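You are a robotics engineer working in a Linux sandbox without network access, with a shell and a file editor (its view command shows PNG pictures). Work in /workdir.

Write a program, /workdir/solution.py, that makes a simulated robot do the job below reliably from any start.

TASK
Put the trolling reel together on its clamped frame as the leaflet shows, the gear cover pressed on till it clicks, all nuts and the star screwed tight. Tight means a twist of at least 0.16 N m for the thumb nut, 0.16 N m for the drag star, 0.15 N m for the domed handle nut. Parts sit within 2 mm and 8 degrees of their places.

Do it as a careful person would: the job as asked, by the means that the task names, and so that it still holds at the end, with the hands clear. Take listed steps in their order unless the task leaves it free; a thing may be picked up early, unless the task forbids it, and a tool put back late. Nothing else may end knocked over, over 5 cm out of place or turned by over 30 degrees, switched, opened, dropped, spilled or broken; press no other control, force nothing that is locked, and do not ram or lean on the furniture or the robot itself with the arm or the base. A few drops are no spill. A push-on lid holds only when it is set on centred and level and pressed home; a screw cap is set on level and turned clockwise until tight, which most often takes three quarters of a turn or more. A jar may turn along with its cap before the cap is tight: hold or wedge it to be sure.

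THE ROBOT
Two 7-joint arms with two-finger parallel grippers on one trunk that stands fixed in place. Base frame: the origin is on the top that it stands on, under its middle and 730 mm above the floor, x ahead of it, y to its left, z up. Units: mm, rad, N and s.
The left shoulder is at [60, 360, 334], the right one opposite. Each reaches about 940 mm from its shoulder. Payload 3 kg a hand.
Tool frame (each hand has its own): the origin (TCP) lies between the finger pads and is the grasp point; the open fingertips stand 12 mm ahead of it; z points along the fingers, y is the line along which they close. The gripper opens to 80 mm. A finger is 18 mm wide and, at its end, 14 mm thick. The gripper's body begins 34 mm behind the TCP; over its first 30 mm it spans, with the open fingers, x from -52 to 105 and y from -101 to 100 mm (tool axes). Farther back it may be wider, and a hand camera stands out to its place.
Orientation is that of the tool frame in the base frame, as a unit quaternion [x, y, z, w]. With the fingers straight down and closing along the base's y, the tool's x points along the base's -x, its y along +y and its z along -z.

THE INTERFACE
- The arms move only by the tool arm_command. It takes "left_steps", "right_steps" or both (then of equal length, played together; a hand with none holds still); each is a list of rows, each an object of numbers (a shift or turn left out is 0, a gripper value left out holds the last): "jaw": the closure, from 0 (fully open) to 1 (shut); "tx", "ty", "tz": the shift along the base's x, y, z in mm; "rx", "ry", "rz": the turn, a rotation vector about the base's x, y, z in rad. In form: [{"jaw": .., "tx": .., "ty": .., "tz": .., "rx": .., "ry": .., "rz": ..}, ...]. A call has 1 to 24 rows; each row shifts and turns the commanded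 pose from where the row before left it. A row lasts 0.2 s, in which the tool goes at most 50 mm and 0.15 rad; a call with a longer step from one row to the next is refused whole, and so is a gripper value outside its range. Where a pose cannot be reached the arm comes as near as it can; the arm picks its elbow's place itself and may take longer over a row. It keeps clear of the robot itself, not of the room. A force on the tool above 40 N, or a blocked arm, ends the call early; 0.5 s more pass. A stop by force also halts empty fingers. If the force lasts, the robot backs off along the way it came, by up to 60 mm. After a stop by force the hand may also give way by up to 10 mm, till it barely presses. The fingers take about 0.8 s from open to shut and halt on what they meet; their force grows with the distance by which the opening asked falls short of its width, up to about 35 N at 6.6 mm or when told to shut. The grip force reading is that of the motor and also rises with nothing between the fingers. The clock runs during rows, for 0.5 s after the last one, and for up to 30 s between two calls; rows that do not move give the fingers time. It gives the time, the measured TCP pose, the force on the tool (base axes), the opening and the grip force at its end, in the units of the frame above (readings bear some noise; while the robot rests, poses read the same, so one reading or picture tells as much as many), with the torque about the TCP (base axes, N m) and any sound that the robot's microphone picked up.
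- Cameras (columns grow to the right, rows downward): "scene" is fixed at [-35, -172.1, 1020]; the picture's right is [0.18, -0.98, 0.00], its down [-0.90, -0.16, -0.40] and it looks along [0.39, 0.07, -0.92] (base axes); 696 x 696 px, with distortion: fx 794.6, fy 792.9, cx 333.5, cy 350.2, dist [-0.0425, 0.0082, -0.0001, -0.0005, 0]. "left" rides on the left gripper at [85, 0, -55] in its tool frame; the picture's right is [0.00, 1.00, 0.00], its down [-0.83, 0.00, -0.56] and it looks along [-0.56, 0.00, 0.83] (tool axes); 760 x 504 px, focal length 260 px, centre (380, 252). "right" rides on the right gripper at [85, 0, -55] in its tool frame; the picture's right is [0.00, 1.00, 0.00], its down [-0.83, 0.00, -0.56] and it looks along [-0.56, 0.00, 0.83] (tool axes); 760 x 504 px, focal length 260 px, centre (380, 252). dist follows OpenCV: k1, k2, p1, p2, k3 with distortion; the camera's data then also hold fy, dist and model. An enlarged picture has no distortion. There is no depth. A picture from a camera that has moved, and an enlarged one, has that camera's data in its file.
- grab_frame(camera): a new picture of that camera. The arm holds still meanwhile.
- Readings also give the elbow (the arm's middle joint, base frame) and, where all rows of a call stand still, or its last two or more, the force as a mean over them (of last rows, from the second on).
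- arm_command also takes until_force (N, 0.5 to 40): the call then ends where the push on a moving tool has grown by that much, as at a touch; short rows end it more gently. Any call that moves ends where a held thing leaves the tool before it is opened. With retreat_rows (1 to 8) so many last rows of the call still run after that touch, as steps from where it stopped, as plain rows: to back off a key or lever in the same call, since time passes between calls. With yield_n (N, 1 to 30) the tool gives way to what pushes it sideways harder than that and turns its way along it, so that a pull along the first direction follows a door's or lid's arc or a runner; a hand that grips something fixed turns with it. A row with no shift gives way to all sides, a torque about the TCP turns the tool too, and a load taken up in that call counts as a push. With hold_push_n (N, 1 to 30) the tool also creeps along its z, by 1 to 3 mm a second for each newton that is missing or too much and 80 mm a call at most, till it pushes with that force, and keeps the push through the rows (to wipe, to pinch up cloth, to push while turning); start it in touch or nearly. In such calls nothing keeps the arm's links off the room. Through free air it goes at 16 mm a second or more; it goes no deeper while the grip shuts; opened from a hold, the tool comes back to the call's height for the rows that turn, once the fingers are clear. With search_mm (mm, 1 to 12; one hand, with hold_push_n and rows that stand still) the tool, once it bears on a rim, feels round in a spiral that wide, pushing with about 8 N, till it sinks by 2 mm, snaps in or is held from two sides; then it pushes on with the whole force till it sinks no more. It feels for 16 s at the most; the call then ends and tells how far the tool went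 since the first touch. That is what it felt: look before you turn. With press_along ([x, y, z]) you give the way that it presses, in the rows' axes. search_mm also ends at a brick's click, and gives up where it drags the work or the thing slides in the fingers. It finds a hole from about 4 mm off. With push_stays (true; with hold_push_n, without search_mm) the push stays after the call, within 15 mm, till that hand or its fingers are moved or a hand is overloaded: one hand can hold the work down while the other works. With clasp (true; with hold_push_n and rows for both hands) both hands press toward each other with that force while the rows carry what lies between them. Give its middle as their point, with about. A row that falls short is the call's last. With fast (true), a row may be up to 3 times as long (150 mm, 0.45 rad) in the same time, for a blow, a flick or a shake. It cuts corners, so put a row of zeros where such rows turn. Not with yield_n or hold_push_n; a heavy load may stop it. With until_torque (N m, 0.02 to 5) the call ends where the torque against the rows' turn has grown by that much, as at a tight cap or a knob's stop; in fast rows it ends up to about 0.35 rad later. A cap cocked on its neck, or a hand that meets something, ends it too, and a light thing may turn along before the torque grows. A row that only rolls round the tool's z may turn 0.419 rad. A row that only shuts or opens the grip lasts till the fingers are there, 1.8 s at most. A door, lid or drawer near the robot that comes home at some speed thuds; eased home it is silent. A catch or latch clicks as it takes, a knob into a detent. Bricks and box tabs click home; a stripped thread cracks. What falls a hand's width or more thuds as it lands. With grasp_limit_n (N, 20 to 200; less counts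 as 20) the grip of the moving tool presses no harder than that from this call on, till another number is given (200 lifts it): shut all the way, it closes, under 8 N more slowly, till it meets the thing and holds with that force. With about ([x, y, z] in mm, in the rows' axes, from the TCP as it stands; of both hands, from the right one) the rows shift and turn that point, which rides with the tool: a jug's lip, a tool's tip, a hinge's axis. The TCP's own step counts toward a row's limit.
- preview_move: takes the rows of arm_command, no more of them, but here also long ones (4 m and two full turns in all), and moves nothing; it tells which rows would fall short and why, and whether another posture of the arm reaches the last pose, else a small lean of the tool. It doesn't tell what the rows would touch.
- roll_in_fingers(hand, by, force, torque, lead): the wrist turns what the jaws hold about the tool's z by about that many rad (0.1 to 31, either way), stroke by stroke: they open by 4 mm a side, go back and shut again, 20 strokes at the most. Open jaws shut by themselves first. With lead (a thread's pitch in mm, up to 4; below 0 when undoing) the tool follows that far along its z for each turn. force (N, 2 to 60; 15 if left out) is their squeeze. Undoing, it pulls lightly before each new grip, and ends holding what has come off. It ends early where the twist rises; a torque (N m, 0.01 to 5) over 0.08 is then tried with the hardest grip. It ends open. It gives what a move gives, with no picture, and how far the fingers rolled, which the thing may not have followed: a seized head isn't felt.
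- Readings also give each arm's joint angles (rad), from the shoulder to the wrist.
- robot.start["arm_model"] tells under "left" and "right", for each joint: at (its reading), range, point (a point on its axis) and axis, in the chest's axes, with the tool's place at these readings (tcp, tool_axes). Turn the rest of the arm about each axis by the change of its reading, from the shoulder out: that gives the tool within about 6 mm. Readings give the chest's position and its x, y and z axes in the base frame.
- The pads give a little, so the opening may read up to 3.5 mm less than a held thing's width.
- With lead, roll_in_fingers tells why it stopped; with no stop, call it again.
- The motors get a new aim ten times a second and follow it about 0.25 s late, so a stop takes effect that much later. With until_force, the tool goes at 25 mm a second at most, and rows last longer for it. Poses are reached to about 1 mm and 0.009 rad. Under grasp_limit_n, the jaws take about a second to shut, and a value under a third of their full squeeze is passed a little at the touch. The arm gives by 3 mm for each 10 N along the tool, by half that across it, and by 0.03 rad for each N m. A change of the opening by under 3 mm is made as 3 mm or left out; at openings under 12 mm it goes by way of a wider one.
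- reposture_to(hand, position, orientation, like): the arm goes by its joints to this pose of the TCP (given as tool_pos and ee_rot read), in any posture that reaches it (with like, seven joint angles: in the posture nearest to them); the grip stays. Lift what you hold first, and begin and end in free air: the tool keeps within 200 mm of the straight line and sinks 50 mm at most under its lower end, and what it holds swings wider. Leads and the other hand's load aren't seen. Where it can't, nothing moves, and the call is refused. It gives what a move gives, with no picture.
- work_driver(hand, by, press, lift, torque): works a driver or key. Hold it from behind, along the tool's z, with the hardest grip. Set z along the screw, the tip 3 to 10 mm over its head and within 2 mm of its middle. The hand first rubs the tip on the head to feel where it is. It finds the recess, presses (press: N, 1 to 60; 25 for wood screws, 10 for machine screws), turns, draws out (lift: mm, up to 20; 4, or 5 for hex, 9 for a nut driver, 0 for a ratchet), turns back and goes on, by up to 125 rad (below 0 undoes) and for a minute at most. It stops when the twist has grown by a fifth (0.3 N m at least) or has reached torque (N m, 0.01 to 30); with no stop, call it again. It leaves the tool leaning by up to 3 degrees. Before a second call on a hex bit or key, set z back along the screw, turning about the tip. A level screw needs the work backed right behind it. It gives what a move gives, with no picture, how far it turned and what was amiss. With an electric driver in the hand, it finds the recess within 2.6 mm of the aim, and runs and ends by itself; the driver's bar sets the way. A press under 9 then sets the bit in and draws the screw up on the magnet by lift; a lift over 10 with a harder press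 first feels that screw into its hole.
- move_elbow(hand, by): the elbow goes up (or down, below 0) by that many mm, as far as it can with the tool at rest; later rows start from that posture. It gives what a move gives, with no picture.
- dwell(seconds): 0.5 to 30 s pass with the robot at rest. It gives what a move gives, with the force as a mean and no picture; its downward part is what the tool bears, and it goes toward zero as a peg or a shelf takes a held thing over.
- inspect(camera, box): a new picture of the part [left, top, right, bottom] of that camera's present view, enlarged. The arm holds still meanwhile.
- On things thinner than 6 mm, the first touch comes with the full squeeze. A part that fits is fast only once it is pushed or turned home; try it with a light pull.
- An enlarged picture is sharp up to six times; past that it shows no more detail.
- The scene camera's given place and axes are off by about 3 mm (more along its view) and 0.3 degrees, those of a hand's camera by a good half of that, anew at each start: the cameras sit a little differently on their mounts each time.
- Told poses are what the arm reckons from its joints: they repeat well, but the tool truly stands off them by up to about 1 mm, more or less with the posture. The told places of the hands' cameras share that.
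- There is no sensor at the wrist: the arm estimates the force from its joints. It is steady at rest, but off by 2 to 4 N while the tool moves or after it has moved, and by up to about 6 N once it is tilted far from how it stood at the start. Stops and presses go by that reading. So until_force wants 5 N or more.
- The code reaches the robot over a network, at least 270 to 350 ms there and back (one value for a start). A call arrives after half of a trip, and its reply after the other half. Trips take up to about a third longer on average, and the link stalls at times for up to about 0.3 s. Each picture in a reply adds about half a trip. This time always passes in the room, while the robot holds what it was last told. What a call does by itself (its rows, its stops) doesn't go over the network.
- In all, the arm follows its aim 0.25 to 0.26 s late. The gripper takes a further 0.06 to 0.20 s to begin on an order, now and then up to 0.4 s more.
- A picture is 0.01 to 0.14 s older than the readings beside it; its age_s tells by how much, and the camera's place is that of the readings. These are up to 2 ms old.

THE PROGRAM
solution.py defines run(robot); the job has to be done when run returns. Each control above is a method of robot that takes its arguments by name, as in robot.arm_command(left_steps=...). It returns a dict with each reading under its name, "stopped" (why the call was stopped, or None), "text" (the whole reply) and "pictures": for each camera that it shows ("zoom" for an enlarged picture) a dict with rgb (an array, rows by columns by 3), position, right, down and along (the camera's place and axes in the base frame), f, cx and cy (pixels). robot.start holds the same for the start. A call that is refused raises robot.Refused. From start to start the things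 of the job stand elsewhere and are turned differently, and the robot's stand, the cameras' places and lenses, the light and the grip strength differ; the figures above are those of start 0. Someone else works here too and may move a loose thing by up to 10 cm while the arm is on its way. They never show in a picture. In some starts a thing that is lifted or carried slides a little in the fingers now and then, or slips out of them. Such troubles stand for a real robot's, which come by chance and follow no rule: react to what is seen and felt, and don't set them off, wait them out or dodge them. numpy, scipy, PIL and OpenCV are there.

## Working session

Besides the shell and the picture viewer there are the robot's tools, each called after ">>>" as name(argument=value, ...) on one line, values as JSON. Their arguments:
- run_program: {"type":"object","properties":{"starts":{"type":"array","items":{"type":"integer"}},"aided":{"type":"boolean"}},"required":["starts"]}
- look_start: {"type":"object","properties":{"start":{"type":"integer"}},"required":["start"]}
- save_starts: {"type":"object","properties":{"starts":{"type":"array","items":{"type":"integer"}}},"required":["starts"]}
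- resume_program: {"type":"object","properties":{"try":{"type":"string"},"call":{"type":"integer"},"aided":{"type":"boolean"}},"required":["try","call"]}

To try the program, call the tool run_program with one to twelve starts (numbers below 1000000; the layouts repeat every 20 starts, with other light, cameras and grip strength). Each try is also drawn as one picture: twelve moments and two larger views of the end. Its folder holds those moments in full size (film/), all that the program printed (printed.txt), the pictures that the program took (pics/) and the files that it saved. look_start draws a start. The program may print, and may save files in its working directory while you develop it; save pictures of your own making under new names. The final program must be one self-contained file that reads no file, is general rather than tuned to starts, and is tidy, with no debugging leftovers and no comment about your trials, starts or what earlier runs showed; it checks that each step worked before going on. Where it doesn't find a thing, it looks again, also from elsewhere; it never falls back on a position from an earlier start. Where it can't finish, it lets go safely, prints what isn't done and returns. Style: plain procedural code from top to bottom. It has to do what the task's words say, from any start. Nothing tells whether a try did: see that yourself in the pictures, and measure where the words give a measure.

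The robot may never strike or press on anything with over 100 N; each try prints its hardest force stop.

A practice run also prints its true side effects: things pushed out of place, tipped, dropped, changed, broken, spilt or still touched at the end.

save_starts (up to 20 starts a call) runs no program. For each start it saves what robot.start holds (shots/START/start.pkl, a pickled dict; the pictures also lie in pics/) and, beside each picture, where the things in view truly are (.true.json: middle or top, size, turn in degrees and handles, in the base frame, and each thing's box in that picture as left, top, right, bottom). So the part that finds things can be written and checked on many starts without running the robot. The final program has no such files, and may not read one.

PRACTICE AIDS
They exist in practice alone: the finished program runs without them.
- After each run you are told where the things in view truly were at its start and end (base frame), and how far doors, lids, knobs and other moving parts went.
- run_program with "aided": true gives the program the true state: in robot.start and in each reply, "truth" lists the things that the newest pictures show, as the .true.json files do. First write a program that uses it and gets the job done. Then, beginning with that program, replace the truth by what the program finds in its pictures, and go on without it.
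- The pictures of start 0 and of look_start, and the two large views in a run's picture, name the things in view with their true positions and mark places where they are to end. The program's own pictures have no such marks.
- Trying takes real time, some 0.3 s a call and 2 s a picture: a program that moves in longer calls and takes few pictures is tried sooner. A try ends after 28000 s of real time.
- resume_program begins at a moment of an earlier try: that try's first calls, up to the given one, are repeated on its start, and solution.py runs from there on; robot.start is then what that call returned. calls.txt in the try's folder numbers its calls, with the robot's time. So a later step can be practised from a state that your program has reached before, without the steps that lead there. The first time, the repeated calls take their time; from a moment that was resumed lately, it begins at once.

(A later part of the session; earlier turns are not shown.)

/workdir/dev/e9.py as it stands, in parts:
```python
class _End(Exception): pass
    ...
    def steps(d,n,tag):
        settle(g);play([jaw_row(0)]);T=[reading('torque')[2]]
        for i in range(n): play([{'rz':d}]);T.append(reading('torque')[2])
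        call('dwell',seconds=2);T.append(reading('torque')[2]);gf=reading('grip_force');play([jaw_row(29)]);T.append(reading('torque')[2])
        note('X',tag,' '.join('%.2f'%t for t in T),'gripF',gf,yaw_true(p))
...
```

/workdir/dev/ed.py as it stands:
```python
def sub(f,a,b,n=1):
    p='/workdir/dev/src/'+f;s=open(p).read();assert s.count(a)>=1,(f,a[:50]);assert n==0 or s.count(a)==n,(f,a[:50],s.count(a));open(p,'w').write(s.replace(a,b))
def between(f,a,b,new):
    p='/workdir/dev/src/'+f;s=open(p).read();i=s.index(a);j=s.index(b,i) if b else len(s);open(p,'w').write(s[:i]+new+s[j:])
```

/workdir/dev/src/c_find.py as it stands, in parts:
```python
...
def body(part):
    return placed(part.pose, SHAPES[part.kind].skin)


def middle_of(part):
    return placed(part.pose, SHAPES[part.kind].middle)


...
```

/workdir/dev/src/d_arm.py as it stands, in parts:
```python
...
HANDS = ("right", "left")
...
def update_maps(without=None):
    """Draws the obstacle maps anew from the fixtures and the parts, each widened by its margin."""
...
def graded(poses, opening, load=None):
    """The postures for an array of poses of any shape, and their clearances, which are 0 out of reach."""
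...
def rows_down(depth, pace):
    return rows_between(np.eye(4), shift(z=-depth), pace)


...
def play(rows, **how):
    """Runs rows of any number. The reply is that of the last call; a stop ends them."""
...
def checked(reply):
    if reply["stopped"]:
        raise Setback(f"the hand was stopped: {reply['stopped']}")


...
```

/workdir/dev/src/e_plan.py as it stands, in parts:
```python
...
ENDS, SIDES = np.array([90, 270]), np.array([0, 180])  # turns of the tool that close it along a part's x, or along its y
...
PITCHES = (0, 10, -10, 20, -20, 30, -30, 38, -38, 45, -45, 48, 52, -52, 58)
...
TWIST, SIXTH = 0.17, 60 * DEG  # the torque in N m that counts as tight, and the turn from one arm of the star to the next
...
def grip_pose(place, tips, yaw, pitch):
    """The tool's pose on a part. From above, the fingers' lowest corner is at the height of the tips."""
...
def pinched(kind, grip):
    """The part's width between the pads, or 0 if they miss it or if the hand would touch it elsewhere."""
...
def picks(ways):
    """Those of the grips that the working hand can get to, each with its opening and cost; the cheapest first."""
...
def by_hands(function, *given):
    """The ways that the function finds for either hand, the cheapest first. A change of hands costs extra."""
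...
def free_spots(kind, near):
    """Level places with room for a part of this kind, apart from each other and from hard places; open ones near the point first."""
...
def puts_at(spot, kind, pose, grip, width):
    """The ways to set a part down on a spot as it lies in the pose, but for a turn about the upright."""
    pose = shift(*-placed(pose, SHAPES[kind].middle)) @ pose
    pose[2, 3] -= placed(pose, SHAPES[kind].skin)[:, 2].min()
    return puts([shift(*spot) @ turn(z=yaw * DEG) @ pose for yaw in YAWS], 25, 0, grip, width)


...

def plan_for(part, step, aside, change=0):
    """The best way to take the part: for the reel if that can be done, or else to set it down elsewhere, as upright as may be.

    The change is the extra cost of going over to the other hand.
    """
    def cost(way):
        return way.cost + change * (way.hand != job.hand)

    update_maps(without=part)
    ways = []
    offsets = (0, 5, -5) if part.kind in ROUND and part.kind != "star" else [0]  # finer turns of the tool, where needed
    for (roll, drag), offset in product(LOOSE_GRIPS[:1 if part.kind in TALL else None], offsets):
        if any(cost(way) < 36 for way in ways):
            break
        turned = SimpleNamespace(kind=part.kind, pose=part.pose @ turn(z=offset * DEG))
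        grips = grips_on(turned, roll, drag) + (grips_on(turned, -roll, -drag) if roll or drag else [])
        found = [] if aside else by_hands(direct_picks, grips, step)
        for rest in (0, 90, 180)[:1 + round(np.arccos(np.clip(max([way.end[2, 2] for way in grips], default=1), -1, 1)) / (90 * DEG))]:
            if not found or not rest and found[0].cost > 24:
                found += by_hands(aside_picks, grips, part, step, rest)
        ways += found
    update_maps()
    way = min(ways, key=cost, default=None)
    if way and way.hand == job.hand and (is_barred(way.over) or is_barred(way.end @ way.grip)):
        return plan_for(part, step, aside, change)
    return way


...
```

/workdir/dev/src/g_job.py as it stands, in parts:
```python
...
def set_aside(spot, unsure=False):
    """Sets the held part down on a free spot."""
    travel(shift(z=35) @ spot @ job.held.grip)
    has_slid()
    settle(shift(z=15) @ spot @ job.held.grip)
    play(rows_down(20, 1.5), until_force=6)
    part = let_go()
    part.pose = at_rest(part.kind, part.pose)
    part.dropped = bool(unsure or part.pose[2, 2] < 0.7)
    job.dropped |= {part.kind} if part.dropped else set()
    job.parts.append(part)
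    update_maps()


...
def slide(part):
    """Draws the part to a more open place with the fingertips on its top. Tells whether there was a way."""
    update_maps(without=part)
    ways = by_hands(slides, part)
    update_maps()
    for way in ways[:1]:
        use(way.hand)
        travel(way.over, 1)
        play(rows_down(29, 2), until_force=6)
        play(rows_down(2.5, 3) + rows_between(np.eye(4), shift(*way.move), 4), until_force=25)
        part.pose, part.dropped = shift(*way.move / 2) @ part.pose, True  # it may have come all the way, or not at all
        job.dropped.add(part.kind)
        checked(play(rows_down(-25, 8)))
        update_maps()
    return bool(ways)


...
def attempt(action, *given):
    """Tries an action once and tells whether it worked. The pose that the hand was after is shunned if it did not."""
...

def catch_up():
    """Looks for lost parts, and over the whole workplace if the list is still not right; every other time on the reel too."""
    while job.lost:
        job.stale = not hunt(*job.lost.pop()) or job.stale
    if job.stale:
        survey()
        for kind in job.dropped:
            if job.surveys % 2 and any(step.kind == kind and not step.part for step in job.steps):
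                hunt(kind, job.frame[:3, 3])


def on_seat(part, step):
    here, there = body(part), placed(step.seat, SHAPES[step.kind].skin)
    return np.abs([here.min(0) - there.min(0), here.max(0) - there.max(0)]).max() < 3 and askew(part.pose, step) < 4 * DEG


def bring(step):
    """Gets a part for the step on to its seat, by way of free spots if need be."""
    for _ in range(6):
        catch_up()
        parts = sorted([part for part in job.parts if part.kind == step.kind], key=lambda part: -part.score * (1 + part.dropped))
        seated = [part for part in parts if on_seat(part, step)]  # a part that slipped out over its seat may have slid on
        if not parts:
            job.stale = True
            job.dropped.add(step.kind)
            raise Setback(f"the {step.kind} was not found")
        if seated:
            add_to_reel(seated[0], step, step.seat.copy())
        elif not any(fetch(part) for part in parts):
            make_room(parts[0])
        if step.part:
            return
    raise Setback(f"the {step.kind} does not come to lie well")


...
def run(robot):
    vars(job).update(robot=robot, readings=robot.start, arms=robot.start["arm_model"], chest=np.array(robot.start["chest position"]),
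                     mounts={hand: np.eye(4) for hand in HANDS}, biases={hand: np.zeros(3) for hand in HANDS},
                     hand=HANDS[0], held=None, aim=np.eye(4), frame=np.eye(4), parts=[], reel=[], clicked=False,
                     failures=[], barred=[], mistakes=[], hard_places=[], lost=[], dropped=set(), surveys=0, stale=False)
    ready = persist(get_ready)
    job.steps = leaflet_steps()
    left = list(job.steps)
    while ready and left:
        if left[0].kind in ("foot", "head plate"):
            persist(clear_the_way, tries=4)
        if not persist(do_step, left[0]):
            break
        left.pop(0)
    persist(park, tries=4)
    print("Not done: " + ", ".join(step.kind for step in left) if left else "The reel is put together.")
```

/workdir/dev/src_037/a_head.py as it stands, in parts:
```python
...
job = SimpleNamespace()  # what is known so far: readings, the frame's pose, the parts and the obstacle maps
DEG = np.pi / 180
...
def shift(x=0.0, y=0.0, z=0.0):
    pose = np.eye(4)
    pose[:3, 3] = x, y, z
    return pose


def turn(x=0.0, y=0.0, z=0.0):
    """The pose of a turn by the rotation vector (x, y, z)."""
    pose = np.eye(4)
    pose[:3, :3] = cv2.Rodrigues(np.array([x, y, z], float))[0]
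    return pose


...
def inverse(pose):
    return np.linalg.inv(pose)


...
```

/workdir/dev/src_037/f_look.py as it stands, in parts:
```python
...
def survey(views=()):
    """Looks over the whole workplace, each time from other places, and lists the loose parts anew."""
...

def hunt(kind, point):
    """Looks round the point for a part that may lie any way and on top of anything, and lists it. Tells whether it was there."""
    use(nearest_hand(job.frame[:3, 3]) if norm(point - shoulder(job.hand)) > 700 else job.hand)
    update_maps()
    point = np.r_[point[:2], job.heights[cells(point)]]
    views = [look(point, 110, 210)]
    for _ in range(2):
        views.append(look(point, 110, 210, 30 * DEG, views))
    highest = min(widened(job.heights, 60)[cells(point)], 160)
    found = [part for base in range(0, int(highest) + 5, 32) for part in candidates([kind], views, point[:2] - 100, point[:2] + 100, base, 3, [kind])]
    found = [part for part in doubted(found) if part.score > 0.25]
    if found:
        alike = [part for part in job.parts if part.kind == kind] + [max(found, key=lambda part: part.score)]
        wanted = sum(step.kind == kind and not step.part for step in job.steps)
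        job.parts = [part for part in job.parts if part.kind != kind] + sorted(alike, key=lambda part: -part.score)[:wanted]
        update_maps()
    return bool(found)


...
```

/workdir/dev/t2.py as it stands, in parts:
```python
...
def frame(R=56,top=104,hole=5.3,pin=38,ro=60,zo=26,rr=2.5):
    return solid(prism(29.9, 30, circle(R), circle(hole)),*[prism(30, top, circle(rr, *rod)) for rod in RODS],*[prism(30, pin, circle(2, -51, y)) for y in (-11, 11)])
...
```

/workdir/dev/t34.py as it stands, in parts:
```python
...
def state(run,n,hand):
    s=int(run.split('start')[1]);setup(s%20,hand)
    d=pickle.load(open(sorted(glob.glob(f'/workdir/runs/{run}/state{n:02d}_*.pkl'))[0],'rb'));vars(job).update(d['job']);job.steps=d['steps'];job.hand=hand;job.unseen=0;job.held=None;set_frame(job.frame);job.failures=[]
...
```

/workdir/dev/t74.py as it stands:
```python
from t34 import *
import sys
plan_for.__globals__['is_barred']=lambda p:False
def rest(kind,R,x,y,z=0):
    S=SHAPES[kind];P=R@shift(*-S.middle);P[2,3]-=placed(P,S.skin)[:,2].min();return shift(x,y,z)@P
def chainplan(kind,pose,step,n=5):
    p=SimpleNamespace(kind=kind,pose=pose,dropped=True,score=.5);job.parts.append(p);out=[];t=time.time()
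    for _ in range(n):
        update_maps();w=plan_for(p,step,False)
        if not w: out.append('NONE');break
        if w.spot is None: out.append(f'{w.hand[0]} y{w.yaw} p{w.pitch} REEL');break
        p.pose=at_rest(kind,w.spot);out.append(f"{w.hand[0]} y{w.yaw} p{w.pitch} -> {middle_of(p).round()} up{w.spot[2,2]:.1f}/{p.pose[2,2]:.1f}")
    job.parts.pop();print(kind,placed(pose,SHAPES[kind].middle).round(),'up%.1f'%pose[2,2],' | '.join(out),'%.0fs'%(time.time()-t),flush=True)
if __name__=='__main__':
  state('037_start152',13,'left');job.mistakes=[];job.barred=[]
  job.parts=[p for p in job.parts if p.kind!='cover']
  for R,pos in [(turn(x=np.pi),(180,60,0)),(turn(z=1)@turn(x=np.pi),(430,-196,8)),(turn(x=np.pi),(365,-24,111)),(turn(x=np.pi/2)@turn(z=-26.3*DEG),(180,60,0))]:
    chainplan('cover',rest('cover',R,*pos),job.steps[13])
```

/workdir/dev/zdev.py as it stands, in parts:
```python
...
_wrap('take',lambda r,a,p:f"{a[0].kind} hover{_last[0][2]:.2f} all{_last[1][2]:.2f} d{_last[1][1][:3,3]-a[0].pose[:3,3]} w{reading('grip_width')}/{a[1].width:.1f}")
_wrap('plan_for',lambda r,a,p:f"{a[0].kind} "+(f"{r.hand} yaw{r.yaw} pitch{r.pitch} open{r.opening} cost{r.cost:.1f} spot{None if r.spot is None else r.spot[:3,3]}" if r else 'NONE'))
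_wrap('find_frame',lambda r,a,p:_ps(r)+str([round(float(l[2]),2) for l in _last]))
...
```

```bash
cd /workdir/dev; export OMP_NUM_THREADS=1; cat > /tmp/e.py <<'E'
from ed import *
sub('e_plan.py','''def plan_for(part, step, aside, change=0):''','''def end_picks(part):
    """The best pick to lift a lying part out of a tight place by its two ends, and to lay it down on a free spot."""
    middle, top, grips = middle_of(part), body(part)[:, 2].max(), []
    for side, pitch, aside, depth in product(ENDS, PITCHES[:7], (0, 4, -4), (8, 6, 4)):
        pose = grip_pose(middle[:2], top - depth, np.arctan2(*part.pose[1::-1, 2]) + side * DEG, pitch * DEG) @ shift(x=aside)
        grip = inverse(part.pose) @ pose
        if 0 < (width := pinched(part.kind, grip @ shift(z=-1.5))) < 70:
            grips.append(SimpleNamespace(end=part.pose, grip=grip, over=shift(z=24) @ pose, width=width, span=2 * round(width / 2),
                                         rise=1, cost=30 - depth + abs(pitch) / 5 + abs(aside) / 2))
    for way, spot in product(picks(grips)[:3], free_spots(part.kind, middle)[:4]):
        for put in puts_at(spot, part.kind, part.pose, way.grip, way.width)[:1]:
            return [SimpleNamespace(**vars(way), spot=put.seat)]
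    return []


def plan_for(part, step, aside, change=0):''')
sub('e_plan.py','''        ways += found
    update_maps()
''','''        ways += found
    if abs(part.pose[2, 2]) < 0.25 and all(cost(way) > 30 for way in ways):
        ways += by_hands(end_picks, part)
    update_maps()
''')
between('g_job.py','def catch_up():','def on_seat(','''def catch_up():
    """Looks for lost parts, and over the whole workplace if the list is still not right.

    For a dropped part that this does not show well, it looks now on the reel and now in a ring round where it fell.
    """
    while job.lost:
        job.stale = not hunt(*job.lost.pop()) or job.stale
    if job.stale:
        survey()
        for kind, place in job.dropped.items():
            ring = [place + 190 * turn(z=step * SIXTH + job.surveys)[:3, 0] for step in range(6)]
            for point in [job.frame[:3, 3]] * (job.surveys % 2) + ring * (job.surveys % 3 == 1):
                if sum(part.kind == kind and part.score > 0.5 for part in job.parts) < wanted(kind):
                    attempt(hunt, kind, point)


''')
sub('g_job.py','''    job.dropped |= {part.kind} if part.dropped else set()
''','''    job.dropped |= {part.kind: middle_of(part)} if part.dropped else {}
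''')
sub('g_job.py','''        job.dropped.add(part.kind)
        checked(play(rows_down(-25, 8)))''','''        job.dropped[part.kind] = middle_of(part)
        checked(play(rows_down(-25, 8)))''')
sub('g_job.py','''    job.dropped.add(part.kind)
''','''    job.dropped[part.kind] = middle_of(part)
''')
sub('g_job.py','job.dropped.add(step.kind)','job.dropped.setdefault(step.kind, job.frame[:3, 3])')
sub('g_job.py','dropped=set(),','dropped={},')
sub('f_look.py','''        wanted = sum(step.kind == kind and not step.part for step in job.steps)
''','')
sub('f_look.py','[:wanted]','[:wanted(kind)]')
sub('f_look.py','''def hunt(kind, point):''','''def wanted(kind):
    return sum(step.kind == kind and not step.part for step in job.steps)


def hunt(kind, point):''')
E
PYTHONPATH=. python3 /tmp/e.py; sed -i 's/yaw{r.yaw} pitch{r.pitch}/yaw{vars(r).get(\x27yaw\x27)} pitch{vars(r).get(\x27pitch\x27)}/' zdev.py; grep -n "dropped" src/*.py | grep -v "part.dropped\|c_find" | cut -c1-170
cat > t80.py <<'E'
from t74 import *
def one(kind,R,pos,n):
    p=SimpleNamespace(kind=kind,pose=rest(kind,R,*pos),dropped=True,score=.5);job.parts.append(p);update_maps();t=time.time()
    w=plan_for(p,job.steps[n],False);job.parts.pop()
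    print(kind,pos,None if not w else (w.hand,vars(w).get('pitch','END'),round(w.cost,1),(w.end@w.grip)[:3,3].round(1),round(w.width,1),w.opening,None if w.spot is None else w.spot[:3,3].round()),'%.0fs'%(time.time()-t),flush=True)
state('037_start142',12,'right');job.mistakes=[];job.barred=[]
job.parts=[p for p in job.parts if p.kind!='sleeve']
Y=turn(y=np.pi/2)
for pos in ((353,-112.8,0),(389,-113,0),(300,62,0),(430,-112,0)): one('sleeve',Y,pos,12)
one('pinion',Y,(353,-112.8,0),9);one('domed nut',Y,(353,-115,1),16);one('thumb nut',Y,(353,-115,1),7)
one('main gear',turn(x=np.pi/2),(353,-112,0),8);one('steel washer',turn(x=np.pi/2),(353,-112,0),11)
state('035_start131',2,'left');job.mistakes=[];job.parts=[p for p in job.parts if p.kind!='pillar']
for pos in ((415,61.5,0),(340,61.5,0),(300,-113,0)): one('pillar',Y,pos,2)
E
python3 t80.py
```

```text
src/f_look.py:111:    found = candidates(kinds, views, job.frame[:2, 3] - [330, 380], job.frame[:2, 3] + [290, 340], 0, 5, job.dropped)
src/g_job.py:154:        job.dropped[part.kind] = middle_of(part)
src/g_job.py:174:    job.dropped[part.kind] = middle_of(part)
src/g_job.py:332:    For a dropped part that this does not show well, it looks now on the reel and now in a ring round where it fell.
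src/g_job.py:338:        for kind, place in job.dropped.items():
src/g_job.py:358:            job.dropped.setdefault(step.kind, job.frame[:3, 3])
src/g_job.py:393:                     failures=[], barred=[], mistakes=[], hard_places=[], lost=[], dropped={}, surveys=0, stale=False)
sleeve (353, -112.8, 0) None 5s
sleeve (389, -113, 0) ('right', 'END', np.float64(40.4), array([ 389., -119.,   23.]), np.float64(16.0), 30, array([161., 127.,   8.])) 5s
sleeve (300, 62, 0) ('right', 'END', np.float64(40.7), array([300.,  68.,  23.]), np.float64(16.0), 30, array([181., 173.,   8.])) 5s
sleeve (430, -112, 0) ('right', 'END', np.float64(38.3), array([ 430. , -116.9,   22.7]), np.float64(16.0), 30, array([155., 140.,   8.])) 9s
pinion (353, -112.8, 0) None 5s
domed nut (353, -115, 1) ('right', 'END', np.float64(38.5), array([ 353. , -121. ,   27.4]), np.float64(15.5), 30, array([161., 126.,  11.])) 3s
thumb nut (353, -115, 1) ('right', 'END', np.float64(38.5), array([ 353. , -121. ,   27.4]), np.float64(14.0), 28, array([161., 128.,  11.])) 3s
main gear (353, -112, 0) None 15s
steel washer (353, -112, 0) None 10s
pillar (415, 61.5, 0) ('left', 'END', np.float64(38.4), array([415. ,  65.5,  20. ]), np.float64(56.0), 70, array([ 133., -165.,    6.])) 1s
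pillar (340, 61.5, 0) None 1s
pillar (300, -113, 0) None 1s
```

```bash
cd /workdir/dev; export OMP_NUM_THREADS=1; cat > t81.py <<'E'
from t74 import *
def one(kind,R,pos,n):
    p=SimpleNamespace(kind=kind,pose=rest(kind,R,*pos),dropped=True,score=.5);update_maps();print(kind,pos)
    middle,top=middle_of(p),body(p)[:,2].max()
    for job.hand in HANDS:
      for side in ENDS:
        out=[]
        for pitch,aside,depth in product(PITCHES[:11],(0,4,-4,6,-6),(8,6,4)):
            pose=grip_pose(middle[:2],top-depth,np.arctan2(*p.pose[1::-1,2])+side*DEG,pitch*DEG)@shift(x=aside);grip=inverse(p.pose)@pose
            w=pinched(kind,grip@shift(z=-1.5))
            if w and graded(np.array([pose,shift(z=24)@pose]),(w,w+7))[1].min(): out.append((pitch,aside,depth))
        print('  ',job.hand,side,out[:12])
state('037_start142',12,'right');job.parts=[p for p in job.parts if p.kind!='sleeve']
Y=turn(y=np.pi/2);one('sleeve',Y,(353,-112.8,0),12);job.parts=[];one('sleeve',Y,(353,-112.8,0),12)
state('035_start131',2,'left');job.parts=[p for p in job.parts if p.kind!='pillar']
for pos in ((340,61.5,0),(300,-113,0)): one('pillar',Y,pos,2)
job.parts=[]
for pos in ((340,61.5,0),(300,-113,0)): one('pillar',Y,pos,2)
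E
python3 t81.py
```

```text
sleeve (353, -112.8, 0)
   right 90 [(-20, 6, 6)]
   right 270 []
   left 90 [(-20, 6, 6)]
   left 270 []
sleeve (353, -112.8, 0)
   right 90 [(-20, 6, 6)]
   right 270 []
   left 90 [(-20, 6, 6)]
   left 270 []
pillar (340, 61.5, 0)
   right 90 []
   right 270 []
   left 90 []
   left 270 []
pillar (300, -113, 0)
   right 90 []
   right 270 []
   left 90 []
   left 270 [(45, 0, 8), (45, 0, 6), (45, 4, 6)]
pillar (340, 61.5, 0)
   right 90 []
   right 270 []
   left 90 []
   left 270 []
pillar (300, -113, 0)
   right 90 []
   right 270 []
   left 90 []
   left 270 [(45, 0, 8), (45, 0, 6), (45, 4, 6)]
```

```bash
cd /workdir/dev; export OMP_NUM_THREADS=1; cat > /tmp/e.py <<'E'
from ed import *
sub('e_plan.py','product(ENDS, PITCHES[:7], (0, 4, -4), (8, 6, 4))','product(ENDS, PITCHES[:11], (0, 3, -3, 6, -6), (8, 6, 4.5))')
E
PYTHONPATH=. python3 /tmp/e.py; python3 t80.py; cat mock.py | head -70; cat lint.py; grep -n "_STRESS=" zdev.py; ls x_* s53.py; cat s53.py
```

```text
sleeve (353, -112.8, 0) ('right', 'END', np.float64(41.5), array([ 353. , -120.7,   22.3]), np.float64(16.0), 30, array([161., 127.,   8.])) 9s
sleeve (389, -113, 0) ('right', 'END', np.float64(36.4), array([ 389. , -120.9,   22.3]), np.float64(16.0), 30, array([161., 127.,   8.])) 9s
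sleeve (300, 62, 0) ('right', 'END', np.float64(36.7), array([300. ,  69.9,  22.3]), np.float64(16.0), 30, array([181., 173.,   8.])) 8s
sleeve (430, -112, 0) ('right', 'END', np.float64(34.3), array([ 430. , -118.8,   22.3]), np.float64(16.0), 30, array([155., 140.,   8.])) 9s
pinion (353, -112.8, 0) ('right', 'END', np.float64(41.5), array([ 353. , -120.7,   22.7]), np.float64(14.0), 28, array([161., 128.,   8.])) 6s
domed nut (353, -115, 1) ('right', 'END', np.float64(34.5), array([ 353. , -122.9,   26.7]), np.float64(15.5), 30, array([161., 126.,  11.])) 3s
thumb nut (353, -115, 1) ('right', 'END', np.float64(34.5), array([ 353. , -122.9,   26.7]), np.float64(14.0), 28, array([161., 128.,  11.])) 4s
main gear (353, -112, 0) None 15s
steel washer (353, -112, 0) None 14s
pillar (415, 61.5, 0) ('left', 'END', np.float64(33.9), array([415. ,  67.5,  19.5]), np.float64(56.0), 70, array([ 133., -165.,    6.])) 2s
pillar (340, 61.5, 0) None 2s
pillar (300, -113, 0) ('left', 'END', np.float64(41.2), array([ 300. , -120.2,   18.8]), np.float64(56.0), 70, array([ 168., -138.,    6.])) 2s
"""kinematic stand-in for the robot: rows are followed exactly"""
import pickle,json,numpy as np,importlib.util,sys,glob
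from scipy.spatial.transform import Rotation as Rot
def module(path='/workdir/solution.py'):
    sp=importlib.util.spec_from_file_location('sol',path);m=importlib.util.module_from_spec(sp);sp.loader.exec_module(m);return m
def truth(n):
    T={}
    for f in glob.glob(f'/workdir/shots/{n}/pics/*.true.json'):
        d=json.load(open(f)); d=d if isinstance(d,list) else d.get('things',d)
        for t in d: T[(t['name'],tuple(t['centre']))]=t
    return list(T.values())
class Mock:
    class Refused(Exception): pass
    def __init__(s,n,m):
        s.start=pickle.load(open(f'/workdir/shots/{n}/start.pkl','rb'));s.start['truth']=truth(n);s.r=dict(s.start);s.m=m;s.calls=0
    def arm_command(s,**k):
        r=s.r=dict(s.r);s.calls+=1
        for h in('left','right'):
            rows=k.get(h+'_steps')
            if not rows: continue
            assert len(rows)<=24
            p=np.array(r[h+'_tool_pos'],float);R=Rot.from_quat(r[h+'_ee_rot'])
            for w in rows:
                d=np.array([w.get(a,0) for a in('tx','ty','tz')]);v=np.array([w.get(a,0) for a in('rx','ry','rz')])
                assert np.linalg.norm(d)<=50 and np.linalg.norm(v)<=.419
                p+=d;R=Rot.from_rotvec(v)*R
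                if 'jaw' in w: r[h+'_grip_width']=80*(1-w['jaw'])
            r[h+'_tool_pos']=p;r[h+'_ee_rot']=R.as_quat();r['clock']=round(r['clock']+.2*len(rows)+.8,1)
            s.m.job.readings=r;r[h+'_joint angles']=s.m.postures([s.m.tool()])[0][0]
        return r
    def reposture_to(s,hand,position,orientation,like):
        r=s.r=dict(s.r);s.calls+=1;r['clock']=round(r['clock']+1+np.abs(like-r[hand+'_joint angles']).max()/.7,1)
        r[hand+'_tool_pos']=position;r[hand+'_ee_rot']=orientation;r[hand+'_joint angles']=like;return r
    def inspect(s,**k): return {}
    def grab_frame(s,**k): return s.start
if __name__=='__main__':
    for n in sys.argv[1:]:
        m=module();m.run(Mock(int(n),m))
"""report global names that are used but never defined"""
import sys,symtable,builtins
src=open(sys.argv[1] if len(sys.argv)>1 else 'solution.py').read()
top=symtable.symtable(src,'s','exec')
have={s.get_name() for s in top.get_symbols() if s.is_assigned() or s.is_imported() or s.is_namespace()}|set(dir(builtins))
used=set()
def walk(t):
    for s in t.get_symbols():
        if s.is_referenced() and (s.is_global() or t is top):
            used.add(s.get_name())
            if s.get_name() not in have: print('undefined',s.get_name(),'in',t.get_name())
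    for c in t.get_children(): walk(c)
walk(top)
if len(sys.argv)>2: print('unused',sorted(have-set(dir(builtins))-used))
89:_rs=np.random.RandomState(0);_STRESS={}
s53.py
x_probe.py
x_probe2.py
x_probe3.py
import sys,re,glob
n=0
for l in sorted(l for f in glob.glob('/tmp/t53_*.txt') for l in open(f)):
    if 'ok=True' not in l: continue
    l=l.replace(' ok=True','').replace('riv None','')
    s=float(re.search(r' ([01]\.\d\d) lk',l)[1]);d=float(re.search(r' d(\d\S+)',l)[1]);t=re.search(r' t(\d+)/(\d+)',l);a,b=int(t[1]),int(t[2]);a=min(a,180-a);n+=1
    r=re.search(r', (0\.\d+)\)',l)
    if s<.6 or abs(a-b)>4 or (d>2 and int(t[1])<90) or r and float(r[1])>s-.15: print(l.rstrip())
print(n)
```

```bash
cd /workdir; cat dev/build.sh; dev/build.sh; wc -l solution.py; cat dev/zdev.py | head -80; ls dev/src dev/resume
```

```text
#!/bin/bash
# build.sh [extra files]: dev build;  build.sh final
cd /workdir
if [ "$1" = final ]; then cat dev/src/*.py > solution.py; else cat dev/src/*.py dev/zdev.py "$@" > solution.py; fi
python3 dev/lint.py
2055 solution.py


# ======== dev logging
import time as _t
_log=open('log.txt','w',buffering=1);_T0=_t.time();np.set_printoptions(precision=1,suppress=True,linewidth=200)
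def note(*a): print('%.0f'%job.readings.get('clock',0),*a,file=_log)
def _ps(p): return f"{p[:3,3]} y{np.arctan2(-p[0,1],p[1,1])/DEG:.1f} t{np.arccos(min(1,abs(p[2,2])))/DEG:.1f}"
_call=call
_calls=[0];_truth={}
def call(name,**g):
    _calls[0]+=1
    try: r=_call(name,**g)
    except Setback as e: note('  REFUSED',name,g.get('position'),str(e)[:230]);raise
    try:
        for t in r.get('truth') or []: _truth[(t['name'],*np.round(np.array(t['centre'])/60).astype(int))]=t
    except Exception as e: note('truth?',e,str(r.get('truth'))[:200])
    if name=='preview_move' and 'fall short' in r['text']: note('  PREVIEW',job.hand[0],_ps(job.aim),r['text'][:200].replace('\n',' '))
    if name=='roll_in_fingers': note('   . roll',_ps(tool()),'w',reading('grip_width'),r['stopped'],r.get('fingers rolled'),r.get('strokes'))
    if name in('arm_command','move_elbow'):
        ex=' | '.join(l[:150] for l in r['text'].split('\n') if not l.startswith(('clock','left_','right_','chest','left j','right j','stops so far')))
        opt=' '.join(f'{k[:9]}={v}' for k,v in g.items() if k in('until_force','until_torque','hold_push_n','search_mm'))
        note('   .',job.hand[0],name[:3],opt,_ps(tool()),'F',reading('ft_force'),'Tz%.2f'%reading('torque')[2],'w',reading('grip_width'),'q3 %.2f q7 %.2f'%tuple(reading('joint angles')[[2,6]]),ex.replace('hand out of reach, approached as far as the arm can','OOR').replace('the force on the tool changed by as much as was asked','UF').replace('the commanded pose','~'))
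    return r
_n=[0]
def _ov(view,shape,pose,others=(),size=330):
    into=inverse(eye_of(view))@pose
    u=pixels(view,placed(into,shape.skin));c=(u.min(0)+u.max(0))/2;h=np.ptp(u,axis=0).max()/2*1.3+15
    s=size/2/h;M=np.array([[s,0,size/2-s*c[0]],[0,s,size/2-s*c[1]]])
    im=cv2.warpAffine(view.levels[0][...,::-1],M,(size,size),flags=cv2.INTER_LINEAR)
    im=(255*(im/255.)**.7).astype(np.uint8)
    for p in pixels(view,placed(into,edges_in(view,shape,pose,others)[:,0])): cv2.circle(im,tuple(np.rint((M@[*p,1])*8).astype(int)),8,(0,255,0),-1,cv2.LINE_AA,3)
    return im
_last=[]
_refined=refined
def refined(kind,pose,views,spread,reaches,others=(),axes=np.eye(3)):
    r=_refined(kind,pose,views,spread,reaches,others,axes);_last.append((kind,r[0],r[1],views,others));return r
def _save(tag,kind,pose,views,others=()):
    _n[0]+=1;im=np.hstack([_ov(v,SHAPES[kind],pose,others) for v in views[:3]]);cv2.putText(im,f'{_n[0]} {tag} {kind}',(2,14),0,.5,(255,255,0),1)
    cv2.imwrite(f'o{_n[0]:03d}_{tag}.jpg',im);return f'o{_n[0]}'
def _tr(f): return ' '.join(f"{t['name']}{t['centre']}y{t.get('yaw')}t{t.get('tilt')};" for t in _truth.values() if f(t))
def _wrap(name,after=None):
    f=globals()[name]
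    def g(*a,**k):
        if name in('survey','check_seat','hunt'): _truth.clear()
        _last.clear();t=_t.process_time();pre=job.held.grip.copy() if job.held else None
        try: r=f(*a,**k)
        except Setback as e:
            if name=='examine' and _pd:
                q=_pf[-len(_pd)];note('  best',q.kind,_ps(q.pose),np.round(_pd,2).tolist(),_save('fail',q.kind,q.pose,_last[-1][3]));_pd.clear()
            elif _last and name in('take',):
                b=max([l for l in _last if l[0]==_last[0][0]],key=lambda l:l[2]);note('  best',b[0],_ps(b[1]),'%.2f'%b[2],_save('fail',b[0],b[1],b[3],b[4]))
            raise
        if after: note(name,after(r,a,pre),'cpu%.1f'%(_t.process_time()-t))
        _last.clear();return r
    g.__name__=name;globals()[name]=g
_pd=[];_pin=pinned_down
def pinned_down(*a):
    r=_pin(*a);_pd.append(r.score);_pf.append(r);return r
_pf=[]
def _ex(r,a,pre):
    _sc=[round(float(x),2) for x in _pd];_pd.clear()
    p=a[0];sc={}
    for l in _last: sc[l[0]]=max(sc.get(l[0],0),round(float(l[2]),2))
    return f"{p.kind}{'*'*p.dropped} {_ps(p.pose)} up{p.pose[2,2]:.1f} {_sc} {_save('ex',p.kind,p.pose,r)} "+_tr(lambda t:t.get('tilt',0)>5 and norm(np.array(t['centre'])-middle_of(p))<12)
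def _sl(r,a,pre):
    k=job.held.part.kind;d=pre@inverse(job.held.grip);d=inverse(job.held.grip)@inverse(inverse(pre));b=max(_last[-60:],key=lambda l:l[2])
    e=difference(inverse(pre),inverse(job.held.grip));eb=difference(tool()@inverse(pre),b[1]);R=tool()[:3,:3].T
    return f"{k} {r} d{e[0]} r{e[1]/DEG} tight{max(l[2] for l in _last[:-60]):.2f} loose{b[2]:.2f} d{R@eb[0]} r{R@eb[1]/DEG} {_save('held',k,tool()@inverse(job.held.grip),_last[0][3])}"
def _seen(r,a,pre):
    b=[l for l in _last if l[1] is r[0]][0];o=[l[2] for l in _last if abs(l[1][2,3]-b[1][2,3])>1.5]
    return f"{a[0].kind} off{b[1][:3,3]-a[0].seat[:3,3]} {_ps(b[1])} s{b[2]:.2f} next{max(o+[0]):.2f} {_save('seen',b[0],b[1],b[3],b[4])} "+_tr(lambda t:norm(np.array(t['centre'])-placed(b[1],SHAPES[b[0]].middle))<5)
_wrap('examine',_ex);_wrap('has_slid',_sl);_wrap('seen_on_reel',_seen)
_wrap('take',lambda r,a,p:f"{a[0].kind} hover{_last[0][2]:.2f} all{_last[1][2]:.2f} d{_last[1][1][:3,3]-a[0].pose[:3,3]} w{reading('grip_width')}/{a[1].width:.1f}")
_wrap('plan_for',lambda r,a,p:f"{a[0].kind} "+(f"{r.hand} yaw{vars(r).get('yaw')} pitch{vars(r).get('pitch')} open{r.opening} cost{r.cost:.1f} spot{None if r.spot is None else r.spot[:3,3]}" if r else 'NONE'))
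_wrap('find_frame',lambda r,a,p:_ps(r)+str([round(float(l[2]),2) for l in _last]))
_wrap('calibrate',lambda r,a,p:f"{job.hand} {_ps(r[0])} mount{job.mounts[job.hand][:3,3]} s{agreement(SHAPES['frame'],r[0],r[1],.5):.2f}")
_wrap('survey',lambda r,a,p:' '.join(f"{q.kind.split()[0]}({middle_of(q)[0]:.0f},{middle_of(q)[1]:.0f}){q.score:.2f}" for q in job.parts)+'\n%.0f   TRUTH '%job.readings['clock']+_tr(lambda t:t.get('tilt',0)>5))
_wrap('screw',lambda r,a,p:f"{a[0].kind} {job.hand} pitch{a[1].pitch/DEG:.0f} sweep{a[1].sweep/DEG:.0f} tight={r}")
_wrap('hunt',lambda r,a,p:f"{a[0]} at{a[1]} {r} "+' '.join(f"{middle_of(q)}up{q.pose[2,2]:.1f} {q.score:.2f}" for q in job.parts if q.kind==a[0])+' TRUTH '+_tr(lambda t:a[0].split()[-1] in t['name']))
_wrap('do_step',lambda r,a,p:f"DONE {a[0].kind} real{_t.time()-_T0:.0f}")
dev/resume:

dev/src:
a_head.py
b_shapes.py
b_smap.py
c_find.py
c_fit.py
d_arm.py
e_plan.py
f_look.py
g_job.py
```

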